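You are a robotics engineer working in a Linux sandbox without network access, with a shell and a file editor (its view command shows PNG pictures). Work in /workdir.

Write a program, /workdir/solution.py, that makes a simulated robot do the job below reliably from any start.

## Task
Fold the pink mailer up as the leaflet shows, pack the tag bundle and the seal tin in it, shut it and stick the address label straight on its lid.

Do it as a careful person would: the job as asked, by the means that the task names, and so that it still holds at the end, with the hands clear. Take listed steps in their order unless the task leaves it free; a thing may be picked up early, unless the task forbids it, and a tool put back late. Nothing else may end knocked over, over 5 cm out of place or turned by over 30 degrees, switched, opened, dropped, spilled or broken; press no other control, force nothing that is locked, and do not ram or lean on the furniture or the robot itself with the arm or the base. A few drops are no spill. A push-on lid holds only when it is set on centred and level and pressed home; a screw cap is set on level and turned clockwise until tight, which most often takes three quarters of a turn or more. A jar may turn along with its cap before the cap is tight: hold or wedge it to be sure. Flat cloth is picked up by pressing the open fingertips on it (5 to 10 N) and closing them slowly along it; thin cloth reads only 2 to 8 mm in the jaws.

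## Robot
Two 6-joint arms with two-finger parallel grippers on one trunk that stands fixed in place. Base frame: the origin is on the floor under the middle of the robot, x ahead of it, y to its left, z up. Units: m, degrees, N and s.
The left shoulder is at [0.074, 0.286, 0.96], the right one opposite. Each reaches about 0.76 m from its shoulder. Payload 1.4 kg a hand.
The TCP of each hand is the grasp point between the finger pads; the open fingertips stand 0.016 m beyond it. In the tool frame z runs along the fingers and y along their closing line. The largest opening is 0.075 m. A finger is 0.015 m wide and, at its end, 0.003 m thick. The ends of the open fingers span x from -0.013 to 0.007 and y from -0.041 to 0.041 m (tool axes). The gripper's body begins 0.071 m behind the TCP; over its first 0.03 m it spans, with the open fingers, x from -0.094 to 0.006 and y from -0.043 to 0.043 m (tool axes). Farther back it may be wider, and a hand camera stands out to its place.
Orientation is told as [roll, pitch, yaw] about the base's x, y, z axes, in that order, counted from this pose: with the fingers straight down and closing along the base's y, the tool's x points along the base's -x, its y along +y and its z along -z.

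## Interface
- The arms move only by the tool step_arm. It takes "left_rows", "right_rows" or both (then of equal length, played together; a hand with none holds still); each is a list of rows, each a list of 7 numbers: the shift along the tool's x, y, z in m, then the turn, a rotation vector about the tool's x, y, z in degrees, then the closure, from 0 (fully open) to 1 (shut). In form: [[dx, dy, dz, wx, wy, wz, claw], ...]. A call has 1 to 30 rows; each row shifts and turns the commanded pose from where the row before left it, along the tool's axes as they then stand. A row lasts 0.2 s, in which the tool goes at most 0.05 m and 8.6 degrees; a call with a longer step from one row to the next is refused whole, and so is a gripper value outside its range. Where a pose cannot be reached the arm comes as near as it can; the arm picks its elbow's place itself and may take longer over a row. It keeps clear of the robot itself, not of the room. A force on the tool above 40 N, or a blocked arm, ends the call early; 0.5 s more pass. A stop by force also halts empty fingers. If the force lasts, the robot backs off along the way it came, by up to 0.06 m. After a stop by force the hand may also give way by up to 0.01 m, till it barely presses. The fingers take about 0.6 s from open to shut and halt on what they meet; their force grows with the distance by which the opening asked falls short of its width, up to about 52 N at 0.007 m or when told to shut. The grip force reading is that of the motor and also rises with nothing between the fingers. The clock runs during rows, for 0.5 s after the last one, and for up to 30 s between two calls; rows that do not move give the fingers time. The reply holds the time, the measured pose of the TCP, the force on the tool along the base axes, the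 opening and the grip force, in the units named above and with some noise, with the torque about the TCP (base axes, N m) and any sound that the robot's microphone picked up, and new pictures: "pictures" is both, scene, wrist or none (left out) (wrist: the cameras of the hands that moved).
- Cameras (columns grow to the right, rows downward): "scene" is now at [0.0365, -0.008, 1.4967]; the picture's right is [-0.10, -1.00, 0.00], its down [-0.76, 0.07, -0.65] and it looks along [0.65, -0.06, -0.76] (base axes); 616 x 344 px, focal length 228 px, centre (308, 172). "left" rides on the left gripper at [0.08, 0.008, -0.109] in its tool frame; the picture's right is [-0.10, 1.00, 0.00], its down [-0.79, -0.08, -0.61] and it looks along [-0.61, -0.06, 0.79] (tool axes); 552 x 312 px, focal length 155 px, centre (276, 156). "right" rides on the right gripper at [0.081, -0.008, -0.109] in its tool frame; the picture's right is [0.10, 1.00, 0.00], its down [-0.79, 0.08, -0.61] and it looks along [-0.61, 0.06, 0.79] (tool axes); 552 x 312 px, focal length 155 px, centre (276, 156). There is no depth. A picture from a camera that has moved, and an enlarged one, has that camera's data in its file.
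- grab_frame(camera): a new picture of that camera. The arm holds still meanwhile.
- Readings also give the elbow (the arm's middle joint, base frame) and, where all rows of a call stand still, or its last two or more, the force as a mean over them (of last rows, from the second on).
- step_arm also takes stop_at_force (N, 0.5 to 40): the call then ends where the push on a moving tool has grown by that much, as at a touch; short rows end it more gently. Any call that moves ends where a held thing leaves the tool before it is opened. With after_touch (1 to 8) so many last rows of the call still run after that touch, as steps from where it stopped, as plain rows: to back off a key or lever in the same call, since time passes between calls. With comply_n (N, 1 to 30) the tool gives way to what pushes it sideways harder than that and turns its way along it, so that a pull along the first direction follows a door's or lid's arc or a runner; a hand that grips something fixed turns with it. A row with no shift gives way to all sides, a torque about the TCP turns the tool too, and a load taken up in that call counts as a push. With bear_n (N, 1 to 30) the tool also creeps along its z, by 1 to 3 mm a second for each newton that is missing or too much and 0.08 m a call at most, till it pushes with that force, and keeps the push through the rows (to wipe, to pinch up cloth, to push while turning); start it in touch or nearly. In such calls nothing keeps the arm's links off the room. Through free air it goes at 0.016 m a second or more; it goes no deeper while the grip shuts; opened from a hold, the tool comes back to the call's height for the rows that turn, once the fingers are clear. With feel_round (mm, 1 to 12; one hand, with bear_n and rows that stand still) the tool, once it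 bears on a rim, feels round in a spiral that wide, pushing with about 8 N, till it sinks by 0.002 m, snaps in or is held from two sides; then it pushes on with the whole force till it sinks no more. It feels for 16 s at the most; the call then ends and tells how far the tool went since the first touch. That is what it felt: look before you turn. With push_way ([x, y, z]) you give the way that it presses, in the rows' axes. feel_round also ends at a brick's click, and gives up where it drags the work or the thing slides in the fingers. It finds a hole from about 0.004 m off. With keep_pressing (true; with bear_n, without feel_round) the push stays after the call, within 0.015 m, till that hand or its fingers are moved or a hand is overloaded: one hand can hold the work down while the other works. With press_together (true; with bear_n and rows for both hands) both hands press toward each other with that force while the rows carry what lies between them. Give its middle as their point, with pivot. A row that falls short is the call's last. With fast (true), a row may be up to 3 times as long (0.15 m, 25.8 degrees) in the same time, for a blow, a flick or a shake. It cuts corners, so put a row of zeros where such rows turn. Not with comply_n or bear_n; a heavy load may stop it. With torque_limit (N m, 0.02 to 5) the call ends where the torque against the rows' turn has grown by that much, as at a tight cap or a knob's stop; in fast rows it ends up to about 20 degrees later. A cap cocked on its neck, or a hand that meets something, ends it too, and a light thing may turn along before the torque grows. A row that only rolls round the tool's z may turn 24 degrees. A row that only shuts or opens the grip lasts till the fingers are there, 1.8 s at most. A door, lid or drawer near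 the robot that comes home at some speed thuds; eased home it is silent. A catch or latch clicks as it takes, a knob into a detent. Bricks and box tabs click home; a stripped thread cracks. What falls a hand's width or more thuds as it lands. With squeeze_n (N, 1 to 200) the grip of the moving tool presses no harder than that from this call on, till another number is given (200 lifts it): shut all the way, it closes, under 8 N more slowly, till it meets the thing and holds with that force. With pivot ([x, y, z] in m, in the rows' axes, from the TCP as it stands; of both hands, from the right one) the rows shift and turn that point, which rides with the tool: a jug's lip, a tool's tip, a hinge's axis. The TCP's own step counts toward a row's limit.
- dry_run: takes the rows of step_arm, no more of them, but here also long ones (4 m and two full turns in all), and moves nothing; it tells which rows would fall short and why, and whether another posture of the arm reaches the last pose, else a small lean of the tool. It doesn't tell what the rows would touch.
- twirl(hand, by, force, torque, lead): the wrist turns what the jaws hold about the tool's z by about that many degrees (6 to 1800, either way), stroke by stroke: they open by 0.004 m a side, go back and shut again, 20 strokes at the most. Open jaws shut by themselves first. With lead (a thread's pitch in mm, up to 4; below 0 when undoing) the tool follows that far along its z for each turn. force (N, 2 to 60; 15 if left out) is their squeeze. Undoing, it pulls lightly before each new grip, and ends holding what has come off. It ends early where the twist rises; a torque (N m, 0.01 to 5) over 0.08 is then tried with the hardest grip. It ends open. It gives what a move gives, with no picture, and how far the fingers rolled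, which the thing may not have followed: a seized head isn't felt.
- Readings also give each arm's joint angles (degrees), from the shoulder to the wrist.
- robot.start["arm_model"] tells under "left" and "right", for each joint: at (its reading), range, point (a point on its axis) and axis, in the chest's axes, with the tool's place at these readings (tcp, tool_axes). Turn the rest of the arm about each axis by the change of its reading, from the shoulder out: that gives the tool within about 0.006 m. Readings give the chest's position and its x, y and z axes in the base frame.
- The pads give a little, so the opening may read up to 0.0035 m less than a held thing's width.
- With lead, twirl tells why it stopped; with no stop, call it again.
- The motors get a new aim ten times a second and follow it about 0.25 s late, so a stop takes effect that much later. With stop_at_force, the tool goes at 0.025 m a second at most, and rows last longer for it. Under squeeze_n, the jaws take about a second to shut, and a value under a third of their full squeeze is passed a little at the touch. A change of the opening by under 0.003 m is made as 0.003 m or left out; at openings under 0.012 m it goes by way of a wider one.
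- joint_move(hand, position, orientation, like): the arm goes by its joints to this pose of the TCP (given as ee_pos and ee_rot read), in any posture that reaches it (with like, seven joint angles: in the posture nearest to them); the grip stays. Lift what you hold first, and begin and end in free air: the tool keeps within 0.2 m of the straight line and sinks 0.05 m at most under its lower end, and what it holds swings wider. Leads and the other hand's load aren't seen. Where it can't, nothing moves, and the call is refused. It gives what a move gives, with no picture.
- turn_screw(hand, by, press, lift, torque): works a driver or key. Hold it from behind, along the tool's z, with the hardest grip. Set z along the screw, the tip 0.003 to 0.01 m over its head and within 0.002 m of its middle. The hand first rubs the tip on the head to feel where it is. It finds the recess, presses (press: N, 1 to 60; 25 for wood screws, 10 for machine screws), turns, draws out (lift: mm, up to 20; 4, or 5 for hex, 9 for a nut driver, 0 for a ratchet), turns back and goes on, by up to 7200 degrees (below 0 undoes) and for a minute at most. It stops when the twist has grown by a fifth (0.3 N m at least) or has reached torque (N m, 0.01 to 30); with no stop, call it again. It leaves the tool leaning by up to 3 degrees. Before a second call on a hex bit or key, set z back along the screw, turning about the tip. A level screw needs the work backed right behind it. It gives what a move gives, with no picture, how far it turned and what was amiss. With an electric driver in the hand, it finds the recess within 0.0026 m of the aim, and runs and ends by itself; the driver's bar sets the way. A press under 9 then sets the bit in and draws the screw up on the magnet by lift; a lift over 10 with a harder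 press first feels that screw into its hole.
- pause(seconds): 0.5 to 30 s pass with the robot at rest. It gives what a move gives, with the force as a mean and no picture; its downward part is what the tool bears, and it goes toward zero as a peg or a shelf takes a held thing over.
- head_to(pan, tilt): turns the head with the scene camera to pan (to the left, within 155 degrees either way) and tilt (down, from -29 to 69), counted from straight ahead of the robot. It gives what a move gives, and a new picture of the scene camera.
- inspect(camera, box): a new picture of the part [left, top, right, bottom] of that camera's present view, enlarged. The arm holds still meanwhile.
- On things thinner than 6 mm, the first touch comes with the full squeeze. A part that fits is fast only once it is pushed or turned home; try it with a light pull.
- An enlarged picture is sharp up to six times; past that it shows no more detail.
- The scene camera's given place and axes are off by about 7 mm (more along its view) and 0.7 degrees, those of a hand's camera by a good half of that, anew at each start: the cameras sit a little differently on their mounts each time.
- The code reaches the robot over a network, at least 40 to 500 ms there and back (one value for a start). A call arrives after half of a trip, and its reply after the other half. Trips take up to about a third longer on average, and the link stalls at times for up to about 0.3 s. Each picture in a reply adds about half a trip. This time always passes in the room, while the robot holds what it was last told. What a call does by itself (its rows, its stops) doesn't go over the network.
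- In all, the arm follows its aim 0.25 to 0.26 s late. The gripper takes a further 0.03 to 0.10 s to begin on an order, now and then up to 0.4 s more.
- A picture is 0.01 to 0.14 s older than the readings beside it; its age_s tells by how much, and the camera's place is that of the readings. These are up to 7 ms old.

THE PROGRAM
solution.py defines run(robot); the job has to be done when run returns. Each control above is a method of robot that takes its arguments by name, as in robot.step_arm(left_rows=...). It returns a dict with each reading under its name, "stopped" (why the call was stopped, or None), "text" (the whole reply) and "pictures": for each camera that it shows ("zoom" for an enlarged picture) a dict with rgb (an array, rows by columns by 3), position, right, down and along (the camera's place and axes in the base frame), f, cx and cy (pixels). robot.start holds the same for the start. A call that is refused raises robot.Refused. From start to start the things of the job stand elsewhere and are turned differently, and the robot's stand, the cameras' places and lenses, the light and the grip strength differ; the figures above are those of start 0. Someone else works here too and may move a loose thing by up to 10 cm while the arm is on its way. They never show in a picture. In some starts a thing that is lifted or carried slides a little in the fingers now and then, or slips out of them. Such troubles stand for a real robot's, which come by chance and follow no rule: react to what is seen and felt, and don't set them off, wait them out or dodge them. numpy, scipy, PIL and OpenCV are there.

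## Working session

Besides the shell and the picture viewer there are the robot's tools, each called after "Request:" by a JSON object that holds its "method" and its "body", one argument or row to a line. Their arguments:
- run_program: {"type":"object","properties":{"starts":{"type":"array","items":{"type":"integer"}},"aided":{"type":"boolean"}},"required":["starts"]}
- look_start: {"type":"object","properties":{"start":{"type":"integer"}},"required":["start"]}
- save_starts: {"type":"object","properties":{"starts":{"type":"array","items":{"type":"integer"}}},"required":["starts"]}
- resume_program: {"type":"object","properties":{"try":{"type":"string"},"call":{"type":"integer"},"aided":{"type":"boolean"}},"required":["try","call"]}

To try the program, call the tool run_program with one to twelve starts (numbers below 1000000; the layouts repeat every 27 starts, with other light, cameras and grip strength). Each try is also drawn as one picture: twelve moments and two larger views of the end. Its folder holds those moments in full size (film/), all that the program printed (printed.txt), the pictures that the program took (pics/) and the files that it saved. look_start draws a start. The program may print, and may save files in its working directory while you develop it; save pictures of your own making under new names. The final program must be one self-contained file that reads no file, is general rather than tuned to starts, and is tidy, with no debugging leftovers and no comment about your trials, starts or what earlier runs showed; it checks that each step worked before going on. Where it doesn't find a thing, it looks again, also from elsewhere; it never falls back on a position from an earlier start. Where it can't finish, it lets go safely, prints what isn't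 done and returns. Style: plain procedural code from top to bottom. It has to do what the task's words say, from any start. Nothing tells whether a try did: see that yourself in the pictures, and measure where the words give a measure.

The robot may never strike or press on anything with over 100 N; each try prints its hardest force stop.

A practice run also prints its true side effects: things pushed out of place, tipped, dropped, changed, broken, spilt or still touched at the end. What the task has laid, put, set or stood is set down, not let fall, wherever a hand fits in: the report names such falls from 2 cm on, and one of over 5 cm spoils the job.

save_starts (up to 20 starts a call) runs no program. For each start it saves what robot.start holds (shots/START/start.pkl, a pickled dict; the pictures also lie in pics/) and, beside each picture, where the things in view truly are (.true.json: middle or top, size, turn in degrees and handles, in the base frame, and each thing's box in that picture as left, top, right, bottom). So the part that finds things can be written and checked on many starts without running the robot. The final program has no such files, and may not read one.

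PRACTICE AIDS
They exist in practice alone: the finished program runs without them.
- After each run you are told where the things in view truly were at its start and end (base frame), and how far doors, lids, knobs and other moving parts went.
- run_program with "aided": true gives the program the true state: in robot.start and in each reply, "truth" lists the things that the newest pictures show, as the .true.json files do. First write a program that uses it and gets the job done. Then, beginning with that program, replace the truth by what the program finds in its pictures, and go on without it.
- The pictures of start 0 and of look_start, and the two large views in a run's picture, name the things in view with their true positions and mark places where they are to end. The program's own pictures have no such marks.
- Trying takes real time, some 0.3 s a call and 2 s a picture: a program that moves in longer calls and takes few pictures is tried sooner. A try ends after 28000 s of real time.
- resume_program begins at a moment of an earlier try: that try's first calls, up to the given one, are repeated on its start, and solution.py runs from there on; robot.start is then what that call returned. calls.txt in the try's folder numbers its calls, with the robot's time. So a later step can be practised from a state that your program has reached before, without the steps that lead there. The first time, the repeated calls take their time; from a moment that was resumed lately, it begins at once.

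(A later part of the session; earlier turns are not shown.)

```bash
cd /workdir && wc -l src/*.py && cat src/h_acts.py
```

```text
    37 src/a_base.py
   136 src/b_arm.py
    82 src/c_box.py
   118 src/d_see.py
    84 src/e_plan.py
    53 src/f_cal.py
   111 src/g_room.py
   182 src/h_acts.py
   288 src/i_fold.py
   108 src/j_pack.py
    64 src/k_shut.py
    78 src/l_label.py
     8 src/m_run.py
  1349 total
#= Looking, and trying until it is done
def look(*moved,others=(),tilt=0.01):
    """Fit the mailer to a new picture. The creases named may have any angle."""
    guess=S['box']; others=[*others,*S.pop('maybe',())]; cam=snapshot(*middle_of(guess,S['head'])); box,quality=estimate([guess,*others],cam,moved,tilt)
    log_if(quality['share']<0.65,'poor look %.2f'%quality['share'],true_text(box))
    if quality['share']<0.65 and all(map(is_parked,HANDS)):
        near=box if quality['share']>0.5 else find_mailer(guess,snapshot()); cam=snapshot(*middle_of(near,S['head']))
        others+=[level(box)]+([] if S['locked'] else [tipped(level(guess),angle,back=angle) for angle in (15,30,45,60)])
        box,quality=max([(box,quality),estimate([near,*others],cam,moved,3)],key=lambda option:likeness(option[0],cam))
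    S['box']=box if tilt>1 or tilt_of(box)>8 else level(box); S['seen']=quality['share']>0.5
    log_look(cam,[guess,*others],moved,tilt,quality)
def is_parked(hand): return np.linalg.norm(S[hand]['goal'][0]-parked(hand)[0])<0.001
def put_back(hand):
    """Set what the hand carries down where it was taken."""
    stance=S[hand]['load']; S[hand]['load']=None; tip,R=S[hand]['goal']
    go(hand,(np.maximum(tip,(stance[0]+0.08)*Z-[1,1,0]),R,1)); travel(hand,lifted_by(stance,0.08,1),0.05); go(hand,lifted_by(stance,0.001,1),step=0.01,hold=1); go(hand,stance,hold=3)
def let_go():
    """Take both hands off whatever they touch, and park them."""
    for hand in sorted(HANDS,key=lambda hand:S[hand]['grip'] is not None):
        if is_parked(hand): continue
        for _ in range(3):
            try:
                go(hand,(None,None,None))
                if S[hand]['load']: put_back(hand)
                if S[hand]['grip'] or opening(hand)>0.003: go(hand,(None,None,closure(opening(hand)+0.018)),hold=3,squeeze_n=200)
                S[hand]['grip']=None; tip,R=S[hand]['goal']; ways=[tip+0.05*unit(lift*Z-R[:,2]) for lift in (0,0.7,2)]
                go(hand,(cheapest([(trouble(hand,end,R,1,around(hand)),end) for end in ways])[1],R,None),squeeze_n=200); park(hand); break
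            except RuntimeError as snag: print('While letting go, %s.'%snag)
def insist(what,done,action,*arguments,moved=(),tries=4):
    """Act, step back and look, until it is done."""
    for _ in range(tries):
        if done(): return
        log('==',what)
        try: action(*arguments); park()
        except RuntimeError as snag: print('While trying to %s, %s.'%(what,snag)); log('SNAG',snag); let_go()
        look(*moved)
    if not done(): raise RuntimeError('could not '+what)
def bent(name,least): return lambda:S['seen'] and S['box'][name]>least
#= Holding the mailer
def fingertips(claw):
    half=CORNERS/[1,2,1]; apart=Y*(0.0015+0.0375*(1-claw))
    return np.r_[half+apart,half-apart]
def best_stance(hand,tips,axes,claw,things,extra=0):
    fine=reachable(hand,tips,axes)>2; tips,axes,extra=tips[fine],axes[fine],np.broadcast_to(extra,fine.shape)[fine]
    if not fine.any(): return np.inf,None
    cost=trouble(hand,tips,axes,claw,thinned(things),0.022)+shortfall(reachable(hand,tips-0.04*axes[:,:,2],axes),6)+extra+1+axes[:,2,2]; k=cost.argmin()
    return cost[k],(tips[k],axes[k],claw)
def plan_press(hand,points,things,tilts=(0,18,32,45)):
    """The shut fingertips set on one of these points."""
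    axes=leanings(tilts,8); lowest=(CORNERS@axes[:,2].T).min(0)[:,None]*Z
    return cheapest([best_stance(hand,point-lowest,axes,1,things,rank/5) for rank,point in enumerate(points)])
def plan_hold(hand,spots,things):
    """The fingertips set on the flat card; wide apart if there is room, so that it cannot turn."""
    box=S['box']; axes=np.array([turn(Z,a)@turn(Y,lean)@DOWN for a in range(0,360,15) for lean in range(-45,46,15)])
    lowest=(fingertips(0.3)@axes[:,2].T).min(0)[:,None]*Z; span=np.abs(axes[:,:,1]@box['R'])*26; points=[spot(box,'base',x,y,0.75) for x,y in spots]
    cost,shut=plan_press(hand,points,things)
    return cheapest([(cost+6,shut)]+[best_stance(hand,points[k]-lowest,axes,0.3,things,k/5+99*((abs(y)+span[:,1]>48)|(abs(x)+span[:,0]>198))) for k,(x,y) in enumerate(spots)])
def hover(hand,stance,height=0.008):
    above=(stance[0]+height*Z,*stance[1:3]); travel(hand,drawn_back(above,0.035)); go(hand,above); settle(hand,2)
def hold(hand,stance,force=15,height=0.008):
    hover(hand,stance,height); go(hand,[(*stance,-Z*force*k/3) for k in range(4)],step=0.008)
    log_lag(hand,'hold')
def plan_prop(hand,xs,angle,things):
    """Open jaws with one fingertip on the base and the other against the back wall."""
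    box=dict(S['box'],back=angle); normal=frames(box)['back'][0][:,2]; line=STANCES[:,:,1]@box['R']; line*=np.sign(line[:,2:]); options=[]
    fine=(line[:,2]>0.34)&(line[:,2]<0.6)&(line[:,1]>0.6); axes,line=STANCES[fine],line[fine]@box['R'].T; backward=box['R'][:,1]
    for rank,x in enumerate(xs):
        tips=spot(box,'base',x,0,0.75)-(fingertips(0)@axes[:,2].T).min(0)[:,None]*Z
        tips+=((spot(box,'back',0,56,0.75)-tips)@normal-(normal@axes@fingertips(0).T).min(1))[:,None]*backward/(backward@normal)
        beyond=np.abs((tips+0.039*line-box['p'])@box['R'][:,0])>0.072
        room=np.minimum(gap(hand,tips,axes,0,card(box,branch('lid'))),gap(hand,tips-line*0.0375*0.45,axes,0.45,card(S['box'],branch('back')))+0.004)
        options.append(best_stance(hand,tips,axes,0,things,rank/5+99*beyond+shortfall(room,0.012)))
    return cheapest(options)
def narrowed(stance,claw):
    """A stance of open jaws, closed so that the lower finger stays where it is."""
    tip,R=stance[:2]
    return tip-R[:,1]*np.sign(R[2,1])*0.0375*claw,R,claw
def gripping(box,grip,claw=1):
    """The stance of a grip, which is a panel's name and the jaws' place and axes on that panel."""
    R,p=frames(box)[grip[0]]
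    return p+R@grip[1],R@grip[2],claw
def grip_at(box,name,stance):
    R,p=frames(box)[name]
    return name,(stance[0]-p)@R,R.T@stance[1]
def wall_grip(x,lean,roll): return 'front',np.array([x/1000,-0.088,0]),turn(X,90)@turn(Y,lean)@turn(Z,roll)@DOWN
def entry_of(box,grip,**angles):
    """Open jaws before and astride a panel, set as if its crease had this angle."""
    stance=gripping(box,grip)[0],gripping(dict(box,**angles),grip)[1],0.45
    return [drawn_back(stance,0.05),stance]
def wall_entry(grip): return entry_of(S['box'],grip,front=max(S['box']['front'],70))
def plan_grip(hand,xs,states,things,leans=(15,25,35,45)):
    """A grip on the front wall that can follow the mailer through these states."""
    near=np.r_[raised(card(S['box'],all_but('front'))),S['room']]; things=thinned(things); options=[]
    for rank,x in enumerate(xs):
        for lean,roll in [(lean,roll) for lean in leans for roll in (0,180)]:
            grip=wall_grip(x,-SIDE[hand]*lean,roll); cost=3*worst(hand,wall_entry(grip),near,0.018)+worst(hand,[gripping(state,grip) for state in states],things,0.022)
            options.append((cost+rank/5+abs(lean)/60,grip))
    return cheapest(options)
def plan_side_grip(hand,states,things):
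    """A grip on this hand's locked side wall that can follow the mailer through these states."""
    near=np.r_[raised(card(S['box'],all_but(*side_parts(hand)))),S['room']]; things=thinned(things); options=[]
    for y,lean,roll in [(y,lean,roll) for y in (0,-15) for lean in (10,20,30,40) for roll in (90,-90)]:
        grip='base',np.array([-83.4*SIDE[hand],y,32])/1000,turn(X,lean)@turn(Z,roll)@DOWN
        options.append((3*worst(hand,wall_entry(grip),near,0.018)+worst(hand,[gripping(state,grip) for state in states],things,0.022)+lean/60-y/30,grip))
    return cheapest(options)
def check_grip(hand):
    if opening(hand)<0.0004: raise RuntimeError('the %s jaws are empty'%hand)
def take(hand,grip,entry):
    travel(hand,entry[0]); go(hand,entry[1]); settle(hand)
    S[hand]['grip']=grip; go(hand,(None,None,1),hold=2); log('grip',hand,grip[0],grip[1],'opening',opening(hand))
    check_grip(hand)
def grip_wall(hand,grip): take(hand,grip,wall_entry(grip))
def carry(hand,states,force=0,hold=1):
    """Take the gripped mailer through these states, bearing down with force."""
    go(hand,[(*gripping(state,S[hand]['grip']),-force*Z) for state in states],step=0.012,swing=4,hold=hold); S['box']=dict(states[-1]); check_grip(hand)
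def release(hand):
    go(hand,(None,None,1)); go(hand,(None,None,0.3),hold=2); S[hand]['grip']=None; back_off(hand,0.055)
#= Bending a crease with a fingertip
def springs_back_to(angle): return max(0,0.6*(angle-12))
def crease_moment(name,rest,angle):
    """About the moment in N m that bends a crease from rest to this angle."""
    return np.ptp(PANELS[name]['outline']@PANELS[name]['axis'])*np.clip((angle-rest)/(12+rest/1.5),0,1)
def standoff(point,axes,normal,balls):
    """How far from a panel the fingertip is when it touches, and how much sooner the wedge does."""
    faces=WEDGE[:,:3]@np.swapaxes(axes,-1,-2); rate=(faces@normal+1e-9)[...,None]; crossing=(WEDGE[:,3:]-faces@(balls[:,:3]-point).T)/rate
    leave=np.where(rate>0,crossing,np.inf).min(-2); hit=leave>np.where(rate<0,crossing,-np.inf).max(-2); own=(normal@axes@CORNERS.T).max(-1)
    return own+CARD/2,np.maximum(0,np.where(hit,leave,0).max(-1)-own)
def off_panel(tip,normal): return np.maximum(tip-0.012*normal,[-1,-1,DESK+0.008])
def smoothest(hand,stations):
    """One stance from each station, so that the sum of costs and joint travel is least."""
    angles=[joints(hand,tips,axes)*[1,1,1,1,1,0.7] for tips,axes,*_ in stations]; total=stations[0][2]; links_back=[]
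    for before,after,station in zip(angles,angles[1:],stations[1:]):
        step=total+cdist(after,before,'sqeuclidean')/30**2; links_back.append(step.argmin(1)); total=step.min(1)+station[2]
    picks=[total.argmin()]
    for link in links_back[::-1]: picks.insert(0,link[picks[0]])
    return total.min(),picks
def plan_push(hand,spots,states,moments,leave_at,side=1,things=NOTHING):
    """A fingertip's way that pushes one of the spots through these states of the mailer."""
    still=[n for n in NAMES if np.allclose(card(states[0],[n]),card(states[-1],[n]))]; moving=[card(state,all_but(*still)) for state in states]
    things=thinned(np.r_[raised(card(states[0],still)),S['room'],things]); options=[]
    for rank,(name,x,y) in enumerate(spots):
        stations=[]
        for k,(state,own) in enumerate(zip(states,moving)):
            point,normal=spot(state,name,x,y),side*frames(state)[name][0][:,2]; axes=STANCES[reachable(hand,point,STANCES)>1]
            if not len(axes): break
            near,sooner=standoff(point,axes,normal,own); tips=point-normal*(near+sooner)[:,None]
            cost=trouble(hand,tips,axes,1,things)+shortfall(gap(hand,tips,axes,1,own,False),0.02)+(sooner/0.007)**2+shortfall(tips[:,2]-DESK,0.006)+1-axes[:,:,2]@unit([0.3,-0.4*SIDE[hand],-1])
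            if k in (0,leave_at): cost+=trouble(hand,off_panel(tips,normal)-0.045*axes[:,:,2],axes,1,np.r_[things,own],0.012)
            stations.append((tips,axes,cost,normal,point))
        else:
            cost,picks=smoothest(hand,stations); options.append((cost/len(states)+rank/8,[(s[0][i],s[1][i],*s[3:]) for s,i in zip(stations,picks)]))
    cost,line=cheapest(options)
    if line is None: raise RuntimeError('the %s hand cannot reach the %s'%(hand,spots[0][0]))
    lever=np.median([np.linalg.norm(b[3]-a[3])/np.linalg.norm(b[2]-a[2]) for a,b in zip(line,line[1:])]); way=[(tip,R,1,normal*moment/lever) for (tip,R,normal,_),moment in zip(line,moments)]
    def away(tip,R,normal,_): return [drawn_back((off_panel(tip,normal),R,1),far) for far in (0,0.045)]
    easing=[(*way[k][:3],way[k][3]*max(0,k-leave_at-1)/(len(way)-leave_at)/2) for k in range(len(way)-2,leave_at-1,-1)]
    return cost,dict(enter=away(*line[0])[::-1],way=way,leave=easing+away(*line[leave_at]),swept=raised(np.concatenate(moving)))
def bending(box,name,angle):
    """The mailer while one crease is pushed to an angle; the lid gives way when it passes the push on."""
    give=np.interp(angle,[60,100,150],[15,4,-8]) if 'wing' in name else 6*(name=='back')
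    return dict(box,lid=box['lid']+give*ramp(angle-box[name],0,20),**{name:angle}) if give else dict(box,**{name:angle})
def plan_fold(hand,box,name,spots,top,things=NOTHING):
    angles=np.linspace(box[name],top,max(3,int((top-box[name])/18)+2)); leave_at=max(0,np.sum(angles<springs_back_to(top)-5)-1)
    return plan_push(hand,spots,[bending(box,name,a) for a in angles],[crease_moment(name,box[name],a) for a in angles],leave_at,1,things)
def taken_by(hand,plan): return np.r_[sweep(hand,plan['way']+plan['leave']),plan['swept'],S['room']]
def enter(hand,plan):
    travel(hand,plan['enter'][0]); go(hand,plan['enter'][1]); settle(hand)
def lean_in(hand,most=4):
    """Push harder, by at most so many newtons, while the fingertip stays behind its aim."""
    push=S[hand]['push']; give=np.radians(np.sum((unit(push)@jacobian(hand,S[hand]['q']))**2/STIFFNESS)); more=0
    for _ in range(3):
        behind=lag(hand)@unit(push)
        if behind<0.002 or more>=most: break
        more=min(most,more+behind/give); go(hand,(None,None,None,push+more*unit(push)),hold=1)
def bend(hand,plan,most=4):
    go(hand,plan['way'],step=0.012,hold=1); lean_in(hand,most); wait(5); log_lag(hand,'bend'); log_peek(); go(hand,plan['leave'],step=0.015)
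def follow(hand,way,most):
    """Go through the stances two at a time, pushing toward where the fingertip should be."""
    more=np.zeros(3)
    for k in range(0,len(way),2):
        go(hand,[(*stance[:3],stance[3]+more) for stance in way[k:k+2]],step=0.01); J=jacobian(hand,S[hand]['q'])
        more=more+0.7*np.linalg.solve(np.radians(J/STIFFNESS@J.T)+0.002*np.eye(3),lag(hand)); more*=min(1,most/np.linalg.norm(more))
```

```bash
cd /workdir && cat src/i_fold.py
```

```text
#= Getting ready
def survey():
    """Find the feeder, the desk's edge and the free room."""
    cam=S['head']=snapshot(); rough=locate('label',cam,(0.55,-0.2,FEEDER_TOP),0.3)
    S['label']=locate('label',snapshot(rough['p'],0.13),rough['p'],0.02); S['edge']=front_edge(cam); map_desk(cam)
    log_survey(cam)
    if S['label']['score']<0.9: raise RuntimeError('cannot see the label')
def measure():
    """Learn the flaws of the arms and cameras from views of the flat blank."""
    for _ in range(3):
        rest_head(S['box']); before=S['box']; views=[]
        for hand in HANDS:
            for stance in sorted(viewpoints(hand,spot(before,'base',0,40),10),key=lambda stance:joints(hand,*stance[:2])[5]): travel(hand,stance,0.05); views.append(hand_view(hand))
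            park(hand)
        look()
        if np.linalg.norm(S['box']['p']-before['p'])>0.004: continue
        flaws,S['box'],count=flaws_from(views,before); log_flaws(views,before,flaws,count)
        if count>=6 and rest_head(S['box']): break
    else: raise RuntimeError('could not measure the arms against the mailer')
    for hand in HANDS: S[hand]['flaws']=flaws[hand]
    survey(); look()
def get_ready():
    """Clear the view, find the mailer, and measure on it where both arms see it well."""
    S['box']=dict(lying_at(0.45,0.1,-90),**dict.fromkeys(CREASES,0)); S['head flaw']=(np.zeros(6),Z); park()
    S['reply']=S['robot'].head_to(pan=0,tilt=58); S['head']=snapshot(); S['box']=find_mailer(S['box'],S['head']); survey(); measure()
    if np.linalg.norm(spot(S['box'],'base',0,40)-shoulder('right'))>0.7:
        goal=edge_station(); insist('slide the blank nearer',lambda:off_goal(goal)[0]<4,nudge,goal,tries=10); measure()
#= Sliding the mailer on the desk
def planar(points): return points[...,0]+1j*points[...,1]
def footprint():
    """The rim of the flat or the folded mailer, its outward directions, and points all over it."""
    if S['locked']: return planar(BORDER[OWNER==0]),planar(OUTWARD[OWNER==0]),planar(POINTS['base'])
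    return planar(BORDER),planar(OUTWARD),planar(np.concatenate(list(POINTS.values())))
def shoves():
    """Pushes on the mailer's rim, each with the pole that it turns the mailer about, and how far."""
    point,outward,solid=footprint()
    free=np.abs((point+0.016*outward)[:,None]-solid).min(1)>0.0148
    # What lies under the board is pinned there, and drags far more than all the rest.
    box=S['box']; pinned=on_board(card(box)[:,:3],0.008)&(not S['locked']); weight=np.ones(len(solid))+(pinned*8*len(solid)/pinned.sum() if pinned.any() else 0)
    centre=np.average(solid,weights=weight); radius=np.average(np.abs(solid-centre),weights=weight)
    if S['locked']: free&=np.abs(point[:,None]-planar(PANELS['base']['outline'])).min(1)>0.014
    choices=np.broadcast_arrays(point[free][1::3,None,None],outward[free][1::3,None,None],np.radians([-16,0,16])[:,None],np.array([0.007,0.014,0.026,0.045,0.07,0.1]))
    point,outward,slant,length=(a.ravel() for a in choices); force=-outward*np.exp(1j*slant)
    spin=(np.conj(point-centre)*force).imag/radius**2+1e-6; pole=centre+1j*force/spin
    return point,outward,pole,np.sign(spin)*length/np.abs(point-pole)
def misplacement(place,facing,goal,rim):
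    """How far the mailer is from a goal (place, facing, slack), 1 being near, and how tight it lies."""
    rim=place[...,None]+facing[...,None]*rim; tight=np.maximum(0,0.025-space(rim)).max(-1); off=(place-goal[0])/goal[1]; slack=goal[2]
    if S['locked']: tight=tight+np.maximum(0,S['edge'][1]+0.005-(rim/planar(S['edge'][0])).real).max(-1)
    return np.sqrt((off.real/slack[0])**2+(off.imag/slack[1])**2+(np.angle(facing/goal[1])/slack[2])**2)+tight*200,tight
def edge_station():
    """Where the blank's front wall juts over the desk's edge and its sides lie free."""
    inward=planar(S['edge'][0]); places=inward*(S['edge'][1]+0.06+1j*np.arange(0.11,0.26,0.01))
    tight=np.maximum(0,0.035-space(places[:,None]-1j*inward*planar(BORDER))).max(1)
    return places[np.argmin(tight*5+np.abs(places.imag-0.13))],-1j*inward,(0.025,0.008,0.07)
def off_goal(goal): return misplacement(planar(S['box']['p']),planar(S['box']['R'][:,0]),goal,footprint()[0])
def nudge(goal):
    """Push the mailer once by its rim, looking two pushes ahead."""
    box=S['box']; place,facing=planar(box['p']),planar(box['R'][:,0]); now,tight=off_goal(goal); height,wide,down=(0.044,0.008,0*Z) if S['locked'] else (0,0,-Z)
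    point,outward,pole,angle=shoves(); rim=np.unique(point)[::2]; spin=np.exp(1j*angle); shift=pole*(1-spin)
    places,facings=place+facing*shift,facing*spin; after,tighter=misplacement(places,facings,goal,rim)
    first=np.argsort(after+1000*np.maximum(0,tighter-max(tight,0.01)))[:200]; onward=places[first,None]+facings[first,None]*shift,facings[first,None]*spin
    second=np.argsort(misplacement(*onward,goal,rim[:1])[0],1)[:,:40]; later=misplacement(*(np.take_along_axis(a,second,1) for a in onward),goal,rim)[0].min(1)
    axes=leanings((0,22,42),6); lowest=(CORNERS@axes[:,2].T).min(0)[:,None]*Z; room=thinned(S['room']); options=[]
    for i,cost in sorted(zip(first,np.minimum(after[first],0.75*later+0.25*after[first]+0.3)),key=lambda pair:pair[1]):
        if cost>cheapest(options)[0]: break
        line=place+facing*np.r_[point[i]+(0.014+2*wide)*outward[i],pole[i]+(point[i]+(0.004+wide/2)*outward[i]-pole[i])*np.exp(1j*angle[i]*np.linspace(0,1,5))]
        tips=np.c_[line.real,line.imag,np.full(6,DESK+height)]
        if space(line).min()<0.012 or inside_edge(tips).min()<0.012: continue
        for hand in HANDS:
            costs=np.max([trouble(hand,tip-lowest,axes,1,room) for tip in (tips[0],tips[0]+0.04*Z,tips[-1])],0)/2+1-axes[:,2,2]**2; k=costs.argmin()
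            if costs[k]<4: options.append((cost+costs[k],(hand,i,tips-lowest[k],axes[k])))
    hand,i,tips,R=affordable(cheapest(options),'push the mailer',np.inf if options else 0)
    log('nudge',hand,'now %.1f'%now,np.round(point[i]*1000),'to',np.round(places[i]*1000),np.degrees(np.angle(facings[i])).round())
    travel(hand,(tips[0]+0.04*Z,R,1)); go(hand,(tips[0]+0.006*Z,R,1)); settle(hand)
    way=[(b,R,1,1.5*unit(b-a)+2*down) for a,b in zip(tips,tips[1:])]; go(hand,[(tips[0],R,1,down*k/2) for k in range(5)],step=0.003); follow(hand,way[:1]+way+way[-1:]*4,4)
    log_lag(hand,'nudge')
    end=tips[-1]-(0.006+wide)*unit(tips[-1]-tips[-2]); box.update(lying_at(places[i].real,places[i].imag,np.degrees(np.angle(facings[i]))))
    go(hand,[(end,R,1,down),(end+0.04*Z,R,1)])
#= Raising the back and the front wall
def over_edge(flat,tilt): return tipped(flat,-tilt,-inside_edge(flat['p']))
def see_tilted(flat):
    """Where the blank that is tilted over the desk's edge would lie if it were level, and its tilt."""
    cam=snapshot(*middle_of(flat,S['head'])); rough=max(range(0,36,2),key=lambda tilt:likeness(over_edge(flat,tilt),cam))
    def make(x): return over_edge(slid(flat,*x[:3]),x[3]),cam
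    fits=[fit(make,[0,0,0,rough+more],[0.01,0.01,4,8],(16,12,8,5,3))[0] for more in (-4,0,4)]; x=max(fits,key=lambda x:likeness(*make(x)))
    log('tilted',x*[1e3,1e3,1,1]); log_picture(cam,'seesaw',make(x)[0])
    return slid(flat,*x[:3]),x[3]
def seesaw(flat,stance):
    """Press the jutting front wall down, on an arc round the desk's edge, until the lid has risen."""
    lever=-inside_edge(stance[0]); angle=16; hover('right',stance,0.006); go('right',stance,step=0.003)
    for _ in range(4):
        inward,down=direction(angle)*[-lever,lever]+[lever,0]
        go('right',(stance[0]+(inward+0.15*down)*S['edge'][0]-down*Z,stance[1],1,-1.5*Z),step=0.003,hold=2); flat,tilt=see_tilted(flat)
        log_lag('right','seesaw')
        if tilt>=17: return flat,tilt
        angle+=min(8,21-tilt)
    raise RuntimeError('the blank did not tilt over the edge')
def wing_grip(slant): return 'left wing',np.array([-0.098,0.182,0]),turn(Z,slant)@turn(Y,-90)@turn(Z,90)@DOWN
def wing_states(flat,tilt,goal,bend,top):
    """The blank held by its wing: drawn from the edge to its goal, and with its back wall raised."""
    flat=dict(flat,**{'left wing':bend}); goal=dict(flat,p=goal['p'],R=goal['R']); path=[on_the_way(flat,goal,share) for share in (0,0.3,0.6,1)]
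    drawn=[tipped(state,-angle,-min(0.113,inside_edge(state['p']))) for state,angle in zip(path,np.linspace(tilt,13,4))]
    return drawn,[dict(goal,back=angle) for angle in np.linspace(20,top,4)]
def on_the_way(a,b,share): return dict(b,**dict(zip('pR',between((a['p'],a['R']),(b['p'],b['R']),share))))
def plan_wing(flat,tilt):
    room=thinned(S['room']); options=[]
    for goal in [station(0.39,0.13,yaw) for yaw in (-80,-90,-68)]:
        for slant,bend,top in [(slant,bend,top) for slant in (0,8,16,26) for bend in (20,26,33) for top in (75,65,55)]:
            grip=wing_grip(slant); drawn,arc=wing_states(flat,tilt,goal,bend,top); entry=entry_of(over_edge(flat,tilt),grip,**{'left wing':bend})
            cost=worst('left',entry+[gripping(state,grip) for state in drawn+arc],room)+bend/15+(75-top)/5
            options.append((cost,(grip,entry,drawn,arc)))
    return cheapest(options)
def lift_lid():
    """Tilt the blank over the desk's edge, pinch a wing, draw it back and lift the lid by that."""
    goal=edge_station(); insist("slide the blank to the desk's edge",lambda:off_goal(goal)[0]<1.3,nudge,goal,tries=14)
    flat=S['box']; entry=affordable(plan_wing(flat,20),'pinch the wing')[1]
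    things=np.r_[sweep('left',entry),raised(card(over_edge(flat,21))),S['room']]; inside=1000*inside_edge(flat['p'])
    points=[spot(flat,'base',x,max(-103,-inside-lever),0.75) for lever in (36,30,24) for x in (20,50,-30)]
    pressing=affordable(plan_press('right',points,things,(0,18,32,40,48,55)),'tilt the blank',40)
    flat,tilt=seesaw(flat,pressing); grip,entry,drawn,arc=affordable(plan_wing(flat,tilt),'pinch the wing'); S['box']=over_edge(flat,tilt)
    take('left',grip,entry); log_peek(); go('right',(pressing[0]+0.008*Z,pressing[1],1),step=0.004); back_off('right'); park('right')
    carry('left',drawn+arc[:1]); look(others=[flat],tilt=3); seen=level(S['box'])
    arc=[dict(state,p=seen['p'],R=seen['R']) for state in arc]; grip=S['left']['grip']=grip_at(arc[0],'left wing',S['left']['goal'])
    things=np.concatenate([sweep('left',[gripping(state,grip) for state in arc]),S['room']]+[raised(card(state)) for state in arc])
    hold('right',affordable(plan_hold('right',[(50,-15),(70,-25),(110,-15)],things),'hold the blank'),height=0.015)
    carry('left',arc[1:],hold=20); log_peek(); carry('left',[dict(arc[0],back=springs_back_to(arc[-1]['back'])+4)]); release('left'); back_off('right')
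def bend_back(spots,top):
    """Hold the blank down and push its back wall over to this angle, by the lid."""
    box=S['box']; box.update({'left wing':0,'back':box['back']+min(0,box['lid'])*0.7,'lid':max(0,box['lid'])}); low=dict(box,back=max(18,box['back']-6))
    top+=np.clip(springs_back_to(top)+3-box['back'],0,7)*(box['back']>72); things=np.r_[taken_by('left',plan_fold('left',low,'back',spots,top)[1]),raised(card(box))]
    holding=affordable(plan_hold('right',[(60,-25),(110,-15),(130,0),(150,0),(170,0)],things),'hold the mailer')
    plan=affordable(plan_fold('left',low,'back',spots,top,sweep('right',[holding])),'bend the back wall over',40)
    hold('right',holding); enter('left',plan); bend('left',plan,1.5); box['back']=springs_back_to(top); back_off('right')
def station(x,y,yaw,**angles):
    """The mailer at a place near (x, y) that leaves it on the desk and clear of other things."""
    states=[dict(S['box'],**lying_at(max(x+dx,S['edge'][1]+0.07),y+dy,yaw),**angles) for dx in (0,-0.015,-0.03) for dy in np.arange(-0.02,0.12,0.01)]
    def cost(state):
        balls=card(state); low=balls[balls[:,2]<BOARD_TOP+0.005]
        return max(0,0.03-space(planar(low)).min(),0.02-(cdist(balls[:,:3],S['room'][:,:3])-S['room'][:,3]).min())*5+np.hypot(*(state['p'][:2]-[x,y]))
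    return min(states,key=cost)
def home(): return station(0.39,0.13,-80)
def lies_near(goal,reach,swing): return np.linalg.norm(S['box']['p']-goal['p'])<reach and abs(wrapped(heading(S['box']['R'])-heading(goal['R'])))<swing
def shift_to(goal):
    """Take the open mailer by its front wall as far toward the goal as one grip allows."""
    rest=S['box']['front']; box=dict(S['box'],front=max(rest,80)); goal=dict(box,p=goal['p'],R=goal['R']); options=[]
    for share in (1,0.6,0.35):
        states=[on_the_way(box,goal,part) for part in np.linspace(0,share,5)]
        for hand in HANDS:
            cost,grip=plan_grip(hand,[-25,25],states,S['room'],(-15,0,15,35)); options.append((cost+(1-share)*8,(hand,grip,states)))
    hand,grip,states=affordable(cheapest(options),'move the mailer',40); grip_wall(hand,grip)
    carry(hand,[dict(state,p=state['p']+0.004*Z) for state in states]+states[-1:]); release(hand); S['box']['front']=rest
def bring_to(goal,reach=0.04,swing=11):
    if S['box']['front']>30: insist('move the mailer into place',lambda:lies_near(goal,reach,swing),shift_to,goal)
def at_home(action,*arguments):
    bring_to(station(0.395,0.14,-86)); action(*arguments)
def tip_onto_lid():
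    flat=S['box']; top=flat['back']-8; states=[flat]+[tipped(flat,tilt,back=top) for tilt in np.linspace(0,top,5)[1:]]
    plan=affordable(plan_push('left',[('lid',x,y) for y in (190,160) for x in (-40,0)],states,[0,0.03,0.03,0.03,0.25],4,-1),'tip the mailer')
    enter('left',plan); S['maybe']=[flat]; S['box']=states[-1]
    go('left',plan['way'][:-1],step=0.015); go('left',plan['way'][-1:],step=0.004); go('left',plan['leave'],step=0.015); park()
    look('back',others=[tipped(flat,top+more,back=top+more) for more in (-8,8)],tilt=5)
def raise_front():
    """Tip the mailer onto its lid, pinch the front wall, and keep that upright while setting it down."""
    if tilt_of(S['box'])<20: tip_onto_lid()
    now=S['box']; flat=level(now); options=[]
    if tilt_of(now)<20: S['box']=flat; raise RuntimeError('the mailer did not stay tipped')
    S['box']=flat; goal=home(); S['box']=now
    _,y,z=(spot(now,'front',0,-113.3)-flat['p'])@flat['R']*1000; tilt=np.arcsin(np.clip((z-57)/112,0,1))
    def over(box,grip,y,z,claw): return spot(box,'base',grip[0],y,z),box['R']@turn(Y,grip[1])@turn(Z,grip[2])@DOWN,claw
    path=[on_the_way(flat,goal,share) for share in (0.2,0.6,0.9,1)]
    for grip in [(x,lean,roll) for x in (45,-45) for lean in (0,15,30,45) for roll in (0,180)]:
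        way=[over(flat,grip,y+13,z+25,0.3),over(flat,grip,y+13,z-28,0.3),over(flat,grip,y+13,z-28,1)]
        way+=[over(box,grip,56-112*np.cos(t),112*np.sin(t)+29,1) for box,t in zip(path,np.linspace(tilt,0,4))]+[over(goal,grip,-56,29,0.3),over(goal,grip,-62,85,0.3)]
        options.append((worst('right',way,around('right'))+grip[1]/60+(grip[0]<0)/2,(grip,way)))
    grip,way=affordable(cheapest(options),'pinch the front wall')
    travel('right',way[0]); go('right',way[1]); settle('right'); S['right']['grip']=grip; go('right',way[2],hold=2); log('opening',opening('right')); log_peek()
    go('right',way[3:7],step=0.012,hold=20); log_peek(); go('right',way[7],hold=2); S['right']['grip']=None; go('right',way[8]); S['box']=dict(goal,front=48)
#= The ears
def fold_back_ear(hand):
    box=S['box']; s=-SIDE[hand]; name=hand+' back ear'; other=OTHER[hand]; held=dict(box,back=86); spots=[(name,s*120,75)]
    things=np.r_[taken_by(hand,plan_fold(hand,held,name,spots,148)[1]),raised(card(held,all_but('back',*branch('lid'))))]
    prop=affordable(plan_prop(other,[-s*10,-s*30,-s*50],86,things),'prop the back wall')
    plan=affordable(plan_fold(hand,held,name,spots,148,sweep(other,[prop])),'fold the '+name)
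    hold(other,narrowed(prop,0.45),14); go(other,[(*narrowed(prop,claw),-14*Z) for claw in np.linspace(0.45,0,5)[1:]]); S['box']=held
    enter(hand,plan); bend(hand,plan); held[name]=86; park(hand)
    go(other,(*narrowed(prop,0.45),-5*Z)); back_off(other); held['back']=box['back']
def fold_front_ear(hand):
    box=S['box']; s=-SIDE[hand]; name=hand+' front ear'; other=OTHER[hand]; held=dict(box,front=80); spots=[(name,s*120,-85)]
    things=np.r_[taken_by(hand,plan_fold(hand,held,name,spots,142)[1]),raised(card(box,branch('back')))]
    grip=affordable(plan_grip(other,[s*20,-s*25,-s*40],[held,dict(box,front=90)],things),'hold the front wall')
    plan=affordable(plan_fold(hand,held,name,spots,142,sweep(other,[gripping(held,grip)])),'fold the '+name)
    grip_wall(other,grip); carry(other,[held],12); enter(hand,plan); bend(hand,plan); S['box'][name]=86; park(hand)
    release(other); S['box']['front']=max(box['front'],55)
#= The side walls
def direction(angle): return np.array([np.cos(np.radians(angle)),np.sin(np.radians(angle))])
def straddle(box,s,upper,lean,width,push,y=-14):
    """Jaws across side s, given by the upper or inner fingertip's (x, z) and their width in mm."""
    middle=upper+direction(-lean)*width/2
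    return spot(box,'base',s*middle[0],y,middle[1]),box['R']@turn(Y,s*lean)@turn(X,22)@turn(Z,90)@DOWN,closure(width/1000),box['R']@[s*push[0],0,push[1]]
def raising(box,s,k):
    """The k-th of seven stances that lift a side from underneath."""
    angle,out,width=((14,38,0),(26,38,0),(40,38,0),(52,36,0),(64,30,30),(77,24,45),(90,20,45))[k]; normal=direction(angle+90)
    return straddle(box,s,[85.8,0]+direction(angle)*(63+out)-normal*3,55,width,normal*1.9,np.interp(angle,[14,52],[-30,-14]))
def rolling(box,s):
    """One finger stays outside the wall while the other rolls the lining over the ears."""
    way=[]
    for angle in (115,140,165,190):
        normal=direction(angle+90); way.append(straddle(box,s,[85.8,58.7]+direction(angle)*24-normal,55,45,np.minimum(normal*6,[-2,9])))
    return way
def locking(box,s):
    """Crease the rim, take the lining down inside, and pinch and rock it until its tabs click."""
    stations=[(53,53,20,(-2,-14)),(35,36,34,(0,-5)),(15,31,44,(0,-2)),(-4,28,48,(0,-1)),(-4,14,49,(0,0)),(-4,0,50,(0,0)),(3,7,50,(0,0)),(8,7,50,(0,0)),(8,0,50,(0,-2)),(0,0,50,(0,-2))]; way=[]
    for lean,ajar,depth,push in stations:
        upper=[80.4,59]-depth*direction(90-ajar); way.append(straddle(box,s,upper,lean,max(5,(87-upper[0])/direction(lean)[0])+8*(lean>50),push))
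    return way
def lifted(box):
    """The mailer held up for a finger to get under a side: only its front, while it is limp."""
    return dict(box,p=box['p']+0.04*Z) if S['locked'] else tipped(box,22,front=68)
def side_ways(hand,start,end):
    """The mailer's states and the hand's stances, from under the side to half way up."""
    s=-SIDE[hand]; states=[dict(on_the_way(start,end,share),front=88 if S['locked'] else 78) for share in (0,0.1,0.4,0.7,1)]
    way=[raising(state,s,k) for k,state in enumerate(states)]; tip,R=way[0][:2]
    return states,[(tip+start['R']@[s*x,0,z],R,1) for x,z in ((0.032,0.03),(0.032,-0.012),(0,-0.012),(0,0))],way
def side_station(hand):
    """Where to lift the mailer for a finger to get under a side, and where to close that side."""
    s=-SIDE[hand]; room=thinned(S['room']); options=[]
    for y,yaw in [(y,yaw) for y in (0.15,0.17,0.2,0.23) for yaw in (-90,-82,-98)]:
        end=dict(station(0.385,y,yaw,**{hand+' wall':50}),front=90,**{hand+' wall':S['box'][hand+' wall']}); cost=worst(hand,[raising(end,s,k) for k in (3,5,6)]+rolling(end,s)+locking(end,s),room)+abs(yaw+90)/20+abs(y-0.15)*20
        for aside,up in [(aside,up) for aside in (0,0.04,0.08) for up in (0,0.04,0.08)[:3 if S['locked'] else 1]]:
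            start=dict(end,p=end['p']+[0,-SIDE[hand]*aside,up]); _,entry,way=side_ways(hand,start,end)
            options.append((cost+worst(hand,entry+way,room)+10*(aside+up),(start,end)))
    return affordable(cheapest(options),'close the %s side'%hand)
def raise_side(hand,start,end):
    """Lift the gripped mailer, get a finger under its side and bend that up while setting it down."""
    s=-SIDE[hand]; other=OTHER[hand]; box=S['box']; states,entry,way=side_ways(hand,start,end)
    if S['locked']: carry(other,[dict(box,p=box['p']+0.02*Z),lifted(start)])
    else: carry(other,[dict(box,front=80),dict(start,front=80),tipped(start,12,front=68),lifted(start)])
    log_peek(); travel(hand,entry[0]); go(hand,entry[1:],step=0.012); carry(other,states[:1],0 if S['locked'] else 6)
    move({hand:way,other:[(*gripping(state,S[other]['grip']),-6*Z*(state['p'][2]<DESK+0.002)) for state in states]},step=0.012); carry(other,[end],14)
    follow(hand,[raising(end,s,5),raising(end,s,6)],3); go(hand,[raising(end,s,k)[:3] for k in (5,4,3,2)]); S['box'][hand+' wall']=50; back_off(hand)
def push_upright(hand):
    box=S['box']; states=[dict(box,back=angle) for angle in np.linspace(box['back']-5,98,3)]
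    plan=affordable(plan_push(hand,[('lid',-SIDE[hand]*65,y) for y in (200,150)],states,[0,0.04,0.1],0,things=around(hand)),'push the back wall upright')
    enter(hand,plan); go(hand,plan['way'],step=0.012,hold=15); log_peek(); go(hand,plan['leave']); box['back']=85
def meeting(box,hand):
    """The way from outside a half raised side to where its lining lies over the ears."""
    s=-SIDE[hand]
    if box[hand+' rim']+box[hand+' lining']>40: way=[straddle(box,s,np.array([x,26])-70*direction(-55),55,70,(push,0)) for x,push in ((135,0),(105,-1),(88,-2))]+rolling(box,s)[2:]
    else: way=[raising(box,s,k) for k in range(int(np.clip(box[hand+' wall']/13-1.7,0,4)),7)]+rolling(box,s)
    return [drawn_back(way[0],0.05),way[0][:3]],way[1:]
def lock_side(hand):
    """Roll the lining over the ears and rock it until its tabs click into the base."""
    box=S['box']; entry,way=meeting(box,hand); travel(hand,entry[0]); go(hand,entry[1]); settle(hand); follow(hand,way,3); log_peek()
    way=locking(box,-SIDE[hand]); S['heard']=''
    go(hand,way[0],step=0.008,hold=12); log_peek(); go(hand,way[1:4],step=0.008,hold=1); log_peek(); go(hand,way[4:6],step=0.002,hold=3)
    for _ in range(2):
        go(hand,way[6:8],hold=2); go(hand,way[8],hold=3); go(hand,way[9],hold=2)
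        if 'click' in S['heard']: break
    else: go(hand,(None,None,1),hold=3)
    log('heard',S['heard']); log_peek(); go(hand,(None,None,0.65),hold=3); back_off(hand,0.07); box.update(dict.fromkeys(side_parts(hand),90),front=88,back=88)
def stays_closed(hand):
    """Whether a side that no hand holds stands closed; if its tabs are out, it springs open."""
    parts=side_parts(hand); sprung=dict(S['box'],**dict(zip(parts,(50,42,60,80,80))),front=88 if S['locked'] else 52)
    look(*parts[:3],others=[sprung]); wall,rim,lining=(S['box'][n] for n in parts[:3])
    return wall>80 and wall+rim+lining>255
def close_side(hand):
    s=-SIDE[hand]; other=OTHER[hand]; wall=hand+' wall'; start,end=side_station(hand); states=side_ways(hand,start,end)[0]
    things=np.r_[sweep(hand,[raising(end,s,4)]+rolling(end,s)+locking(end,s)),S['room']]
    states=[lifted(start)]+states+[end]
    grip_wall(other,affordable(plan_side_grip(other,states,things) if S['locked'] else plan_grip(other,[-s*20,-s*30,-s*40],states,things),'hold the mailer',40))
    if S['box'][wall]<25: raise_side(hand,start,end)
    else: carry(other,[dict(S['box'],front=85),dict(end,front=85),end]); carry(other,[end],14)
    park(hand); look(wall)
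    if S['box'][wall]<25: raise RuntimeError('the side slipped off the finger')
    if not S['locked']: push_upright(hand)
    lock_side(hand); park(hand); release(other); park(other)
    if 'click' in S['heard'] or stays_closed(hand):
        S['box'].update(dict.fromkeys(side_parts(hand),90),front=88,back=88); S['locked']|={'front','back',*side_parts(hand)}
def fold_up():
    step('ready',get_ready)
    step('back',insist,'lift the lid',bent('back',17),lift_lid,moved=['back'])
    step('half',insist,'raise the back wall',bent('back',42),bend_back,[('tuck',-55,235),('lid',-68,212)],108,moved=['back'])
    step('front',insist,'raise the front wall',bent('front',30),raise_front,moved=['front','back'])
    step('over',insist,'stand the back wall up',bent('back',84),at_home,bend_back,[('lid',-66,172)],153,moved=['back','lid'])
    for hand in ('right','left'): step('b'+hand,insist,'fold the %s back ear'%hand,bent(hand+' back ear',58),at_home,fold_back_ear,hand,moved=[hand+' back ear'])
    for hand in ('right','left'): step('f'+hand,insist,'fold the %s front ear'%hand,bent(hand+' front ear',58),at_home,fold_front_ear,hand,moved=['front',hand+' front ear'])
    for hand in HANDS: step('s'+hand,insist,'close the %s side'%hand,lambda:hand+' wall' in S['locked'],close_side,hand,moved=side_parts(hand)[:3])
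```

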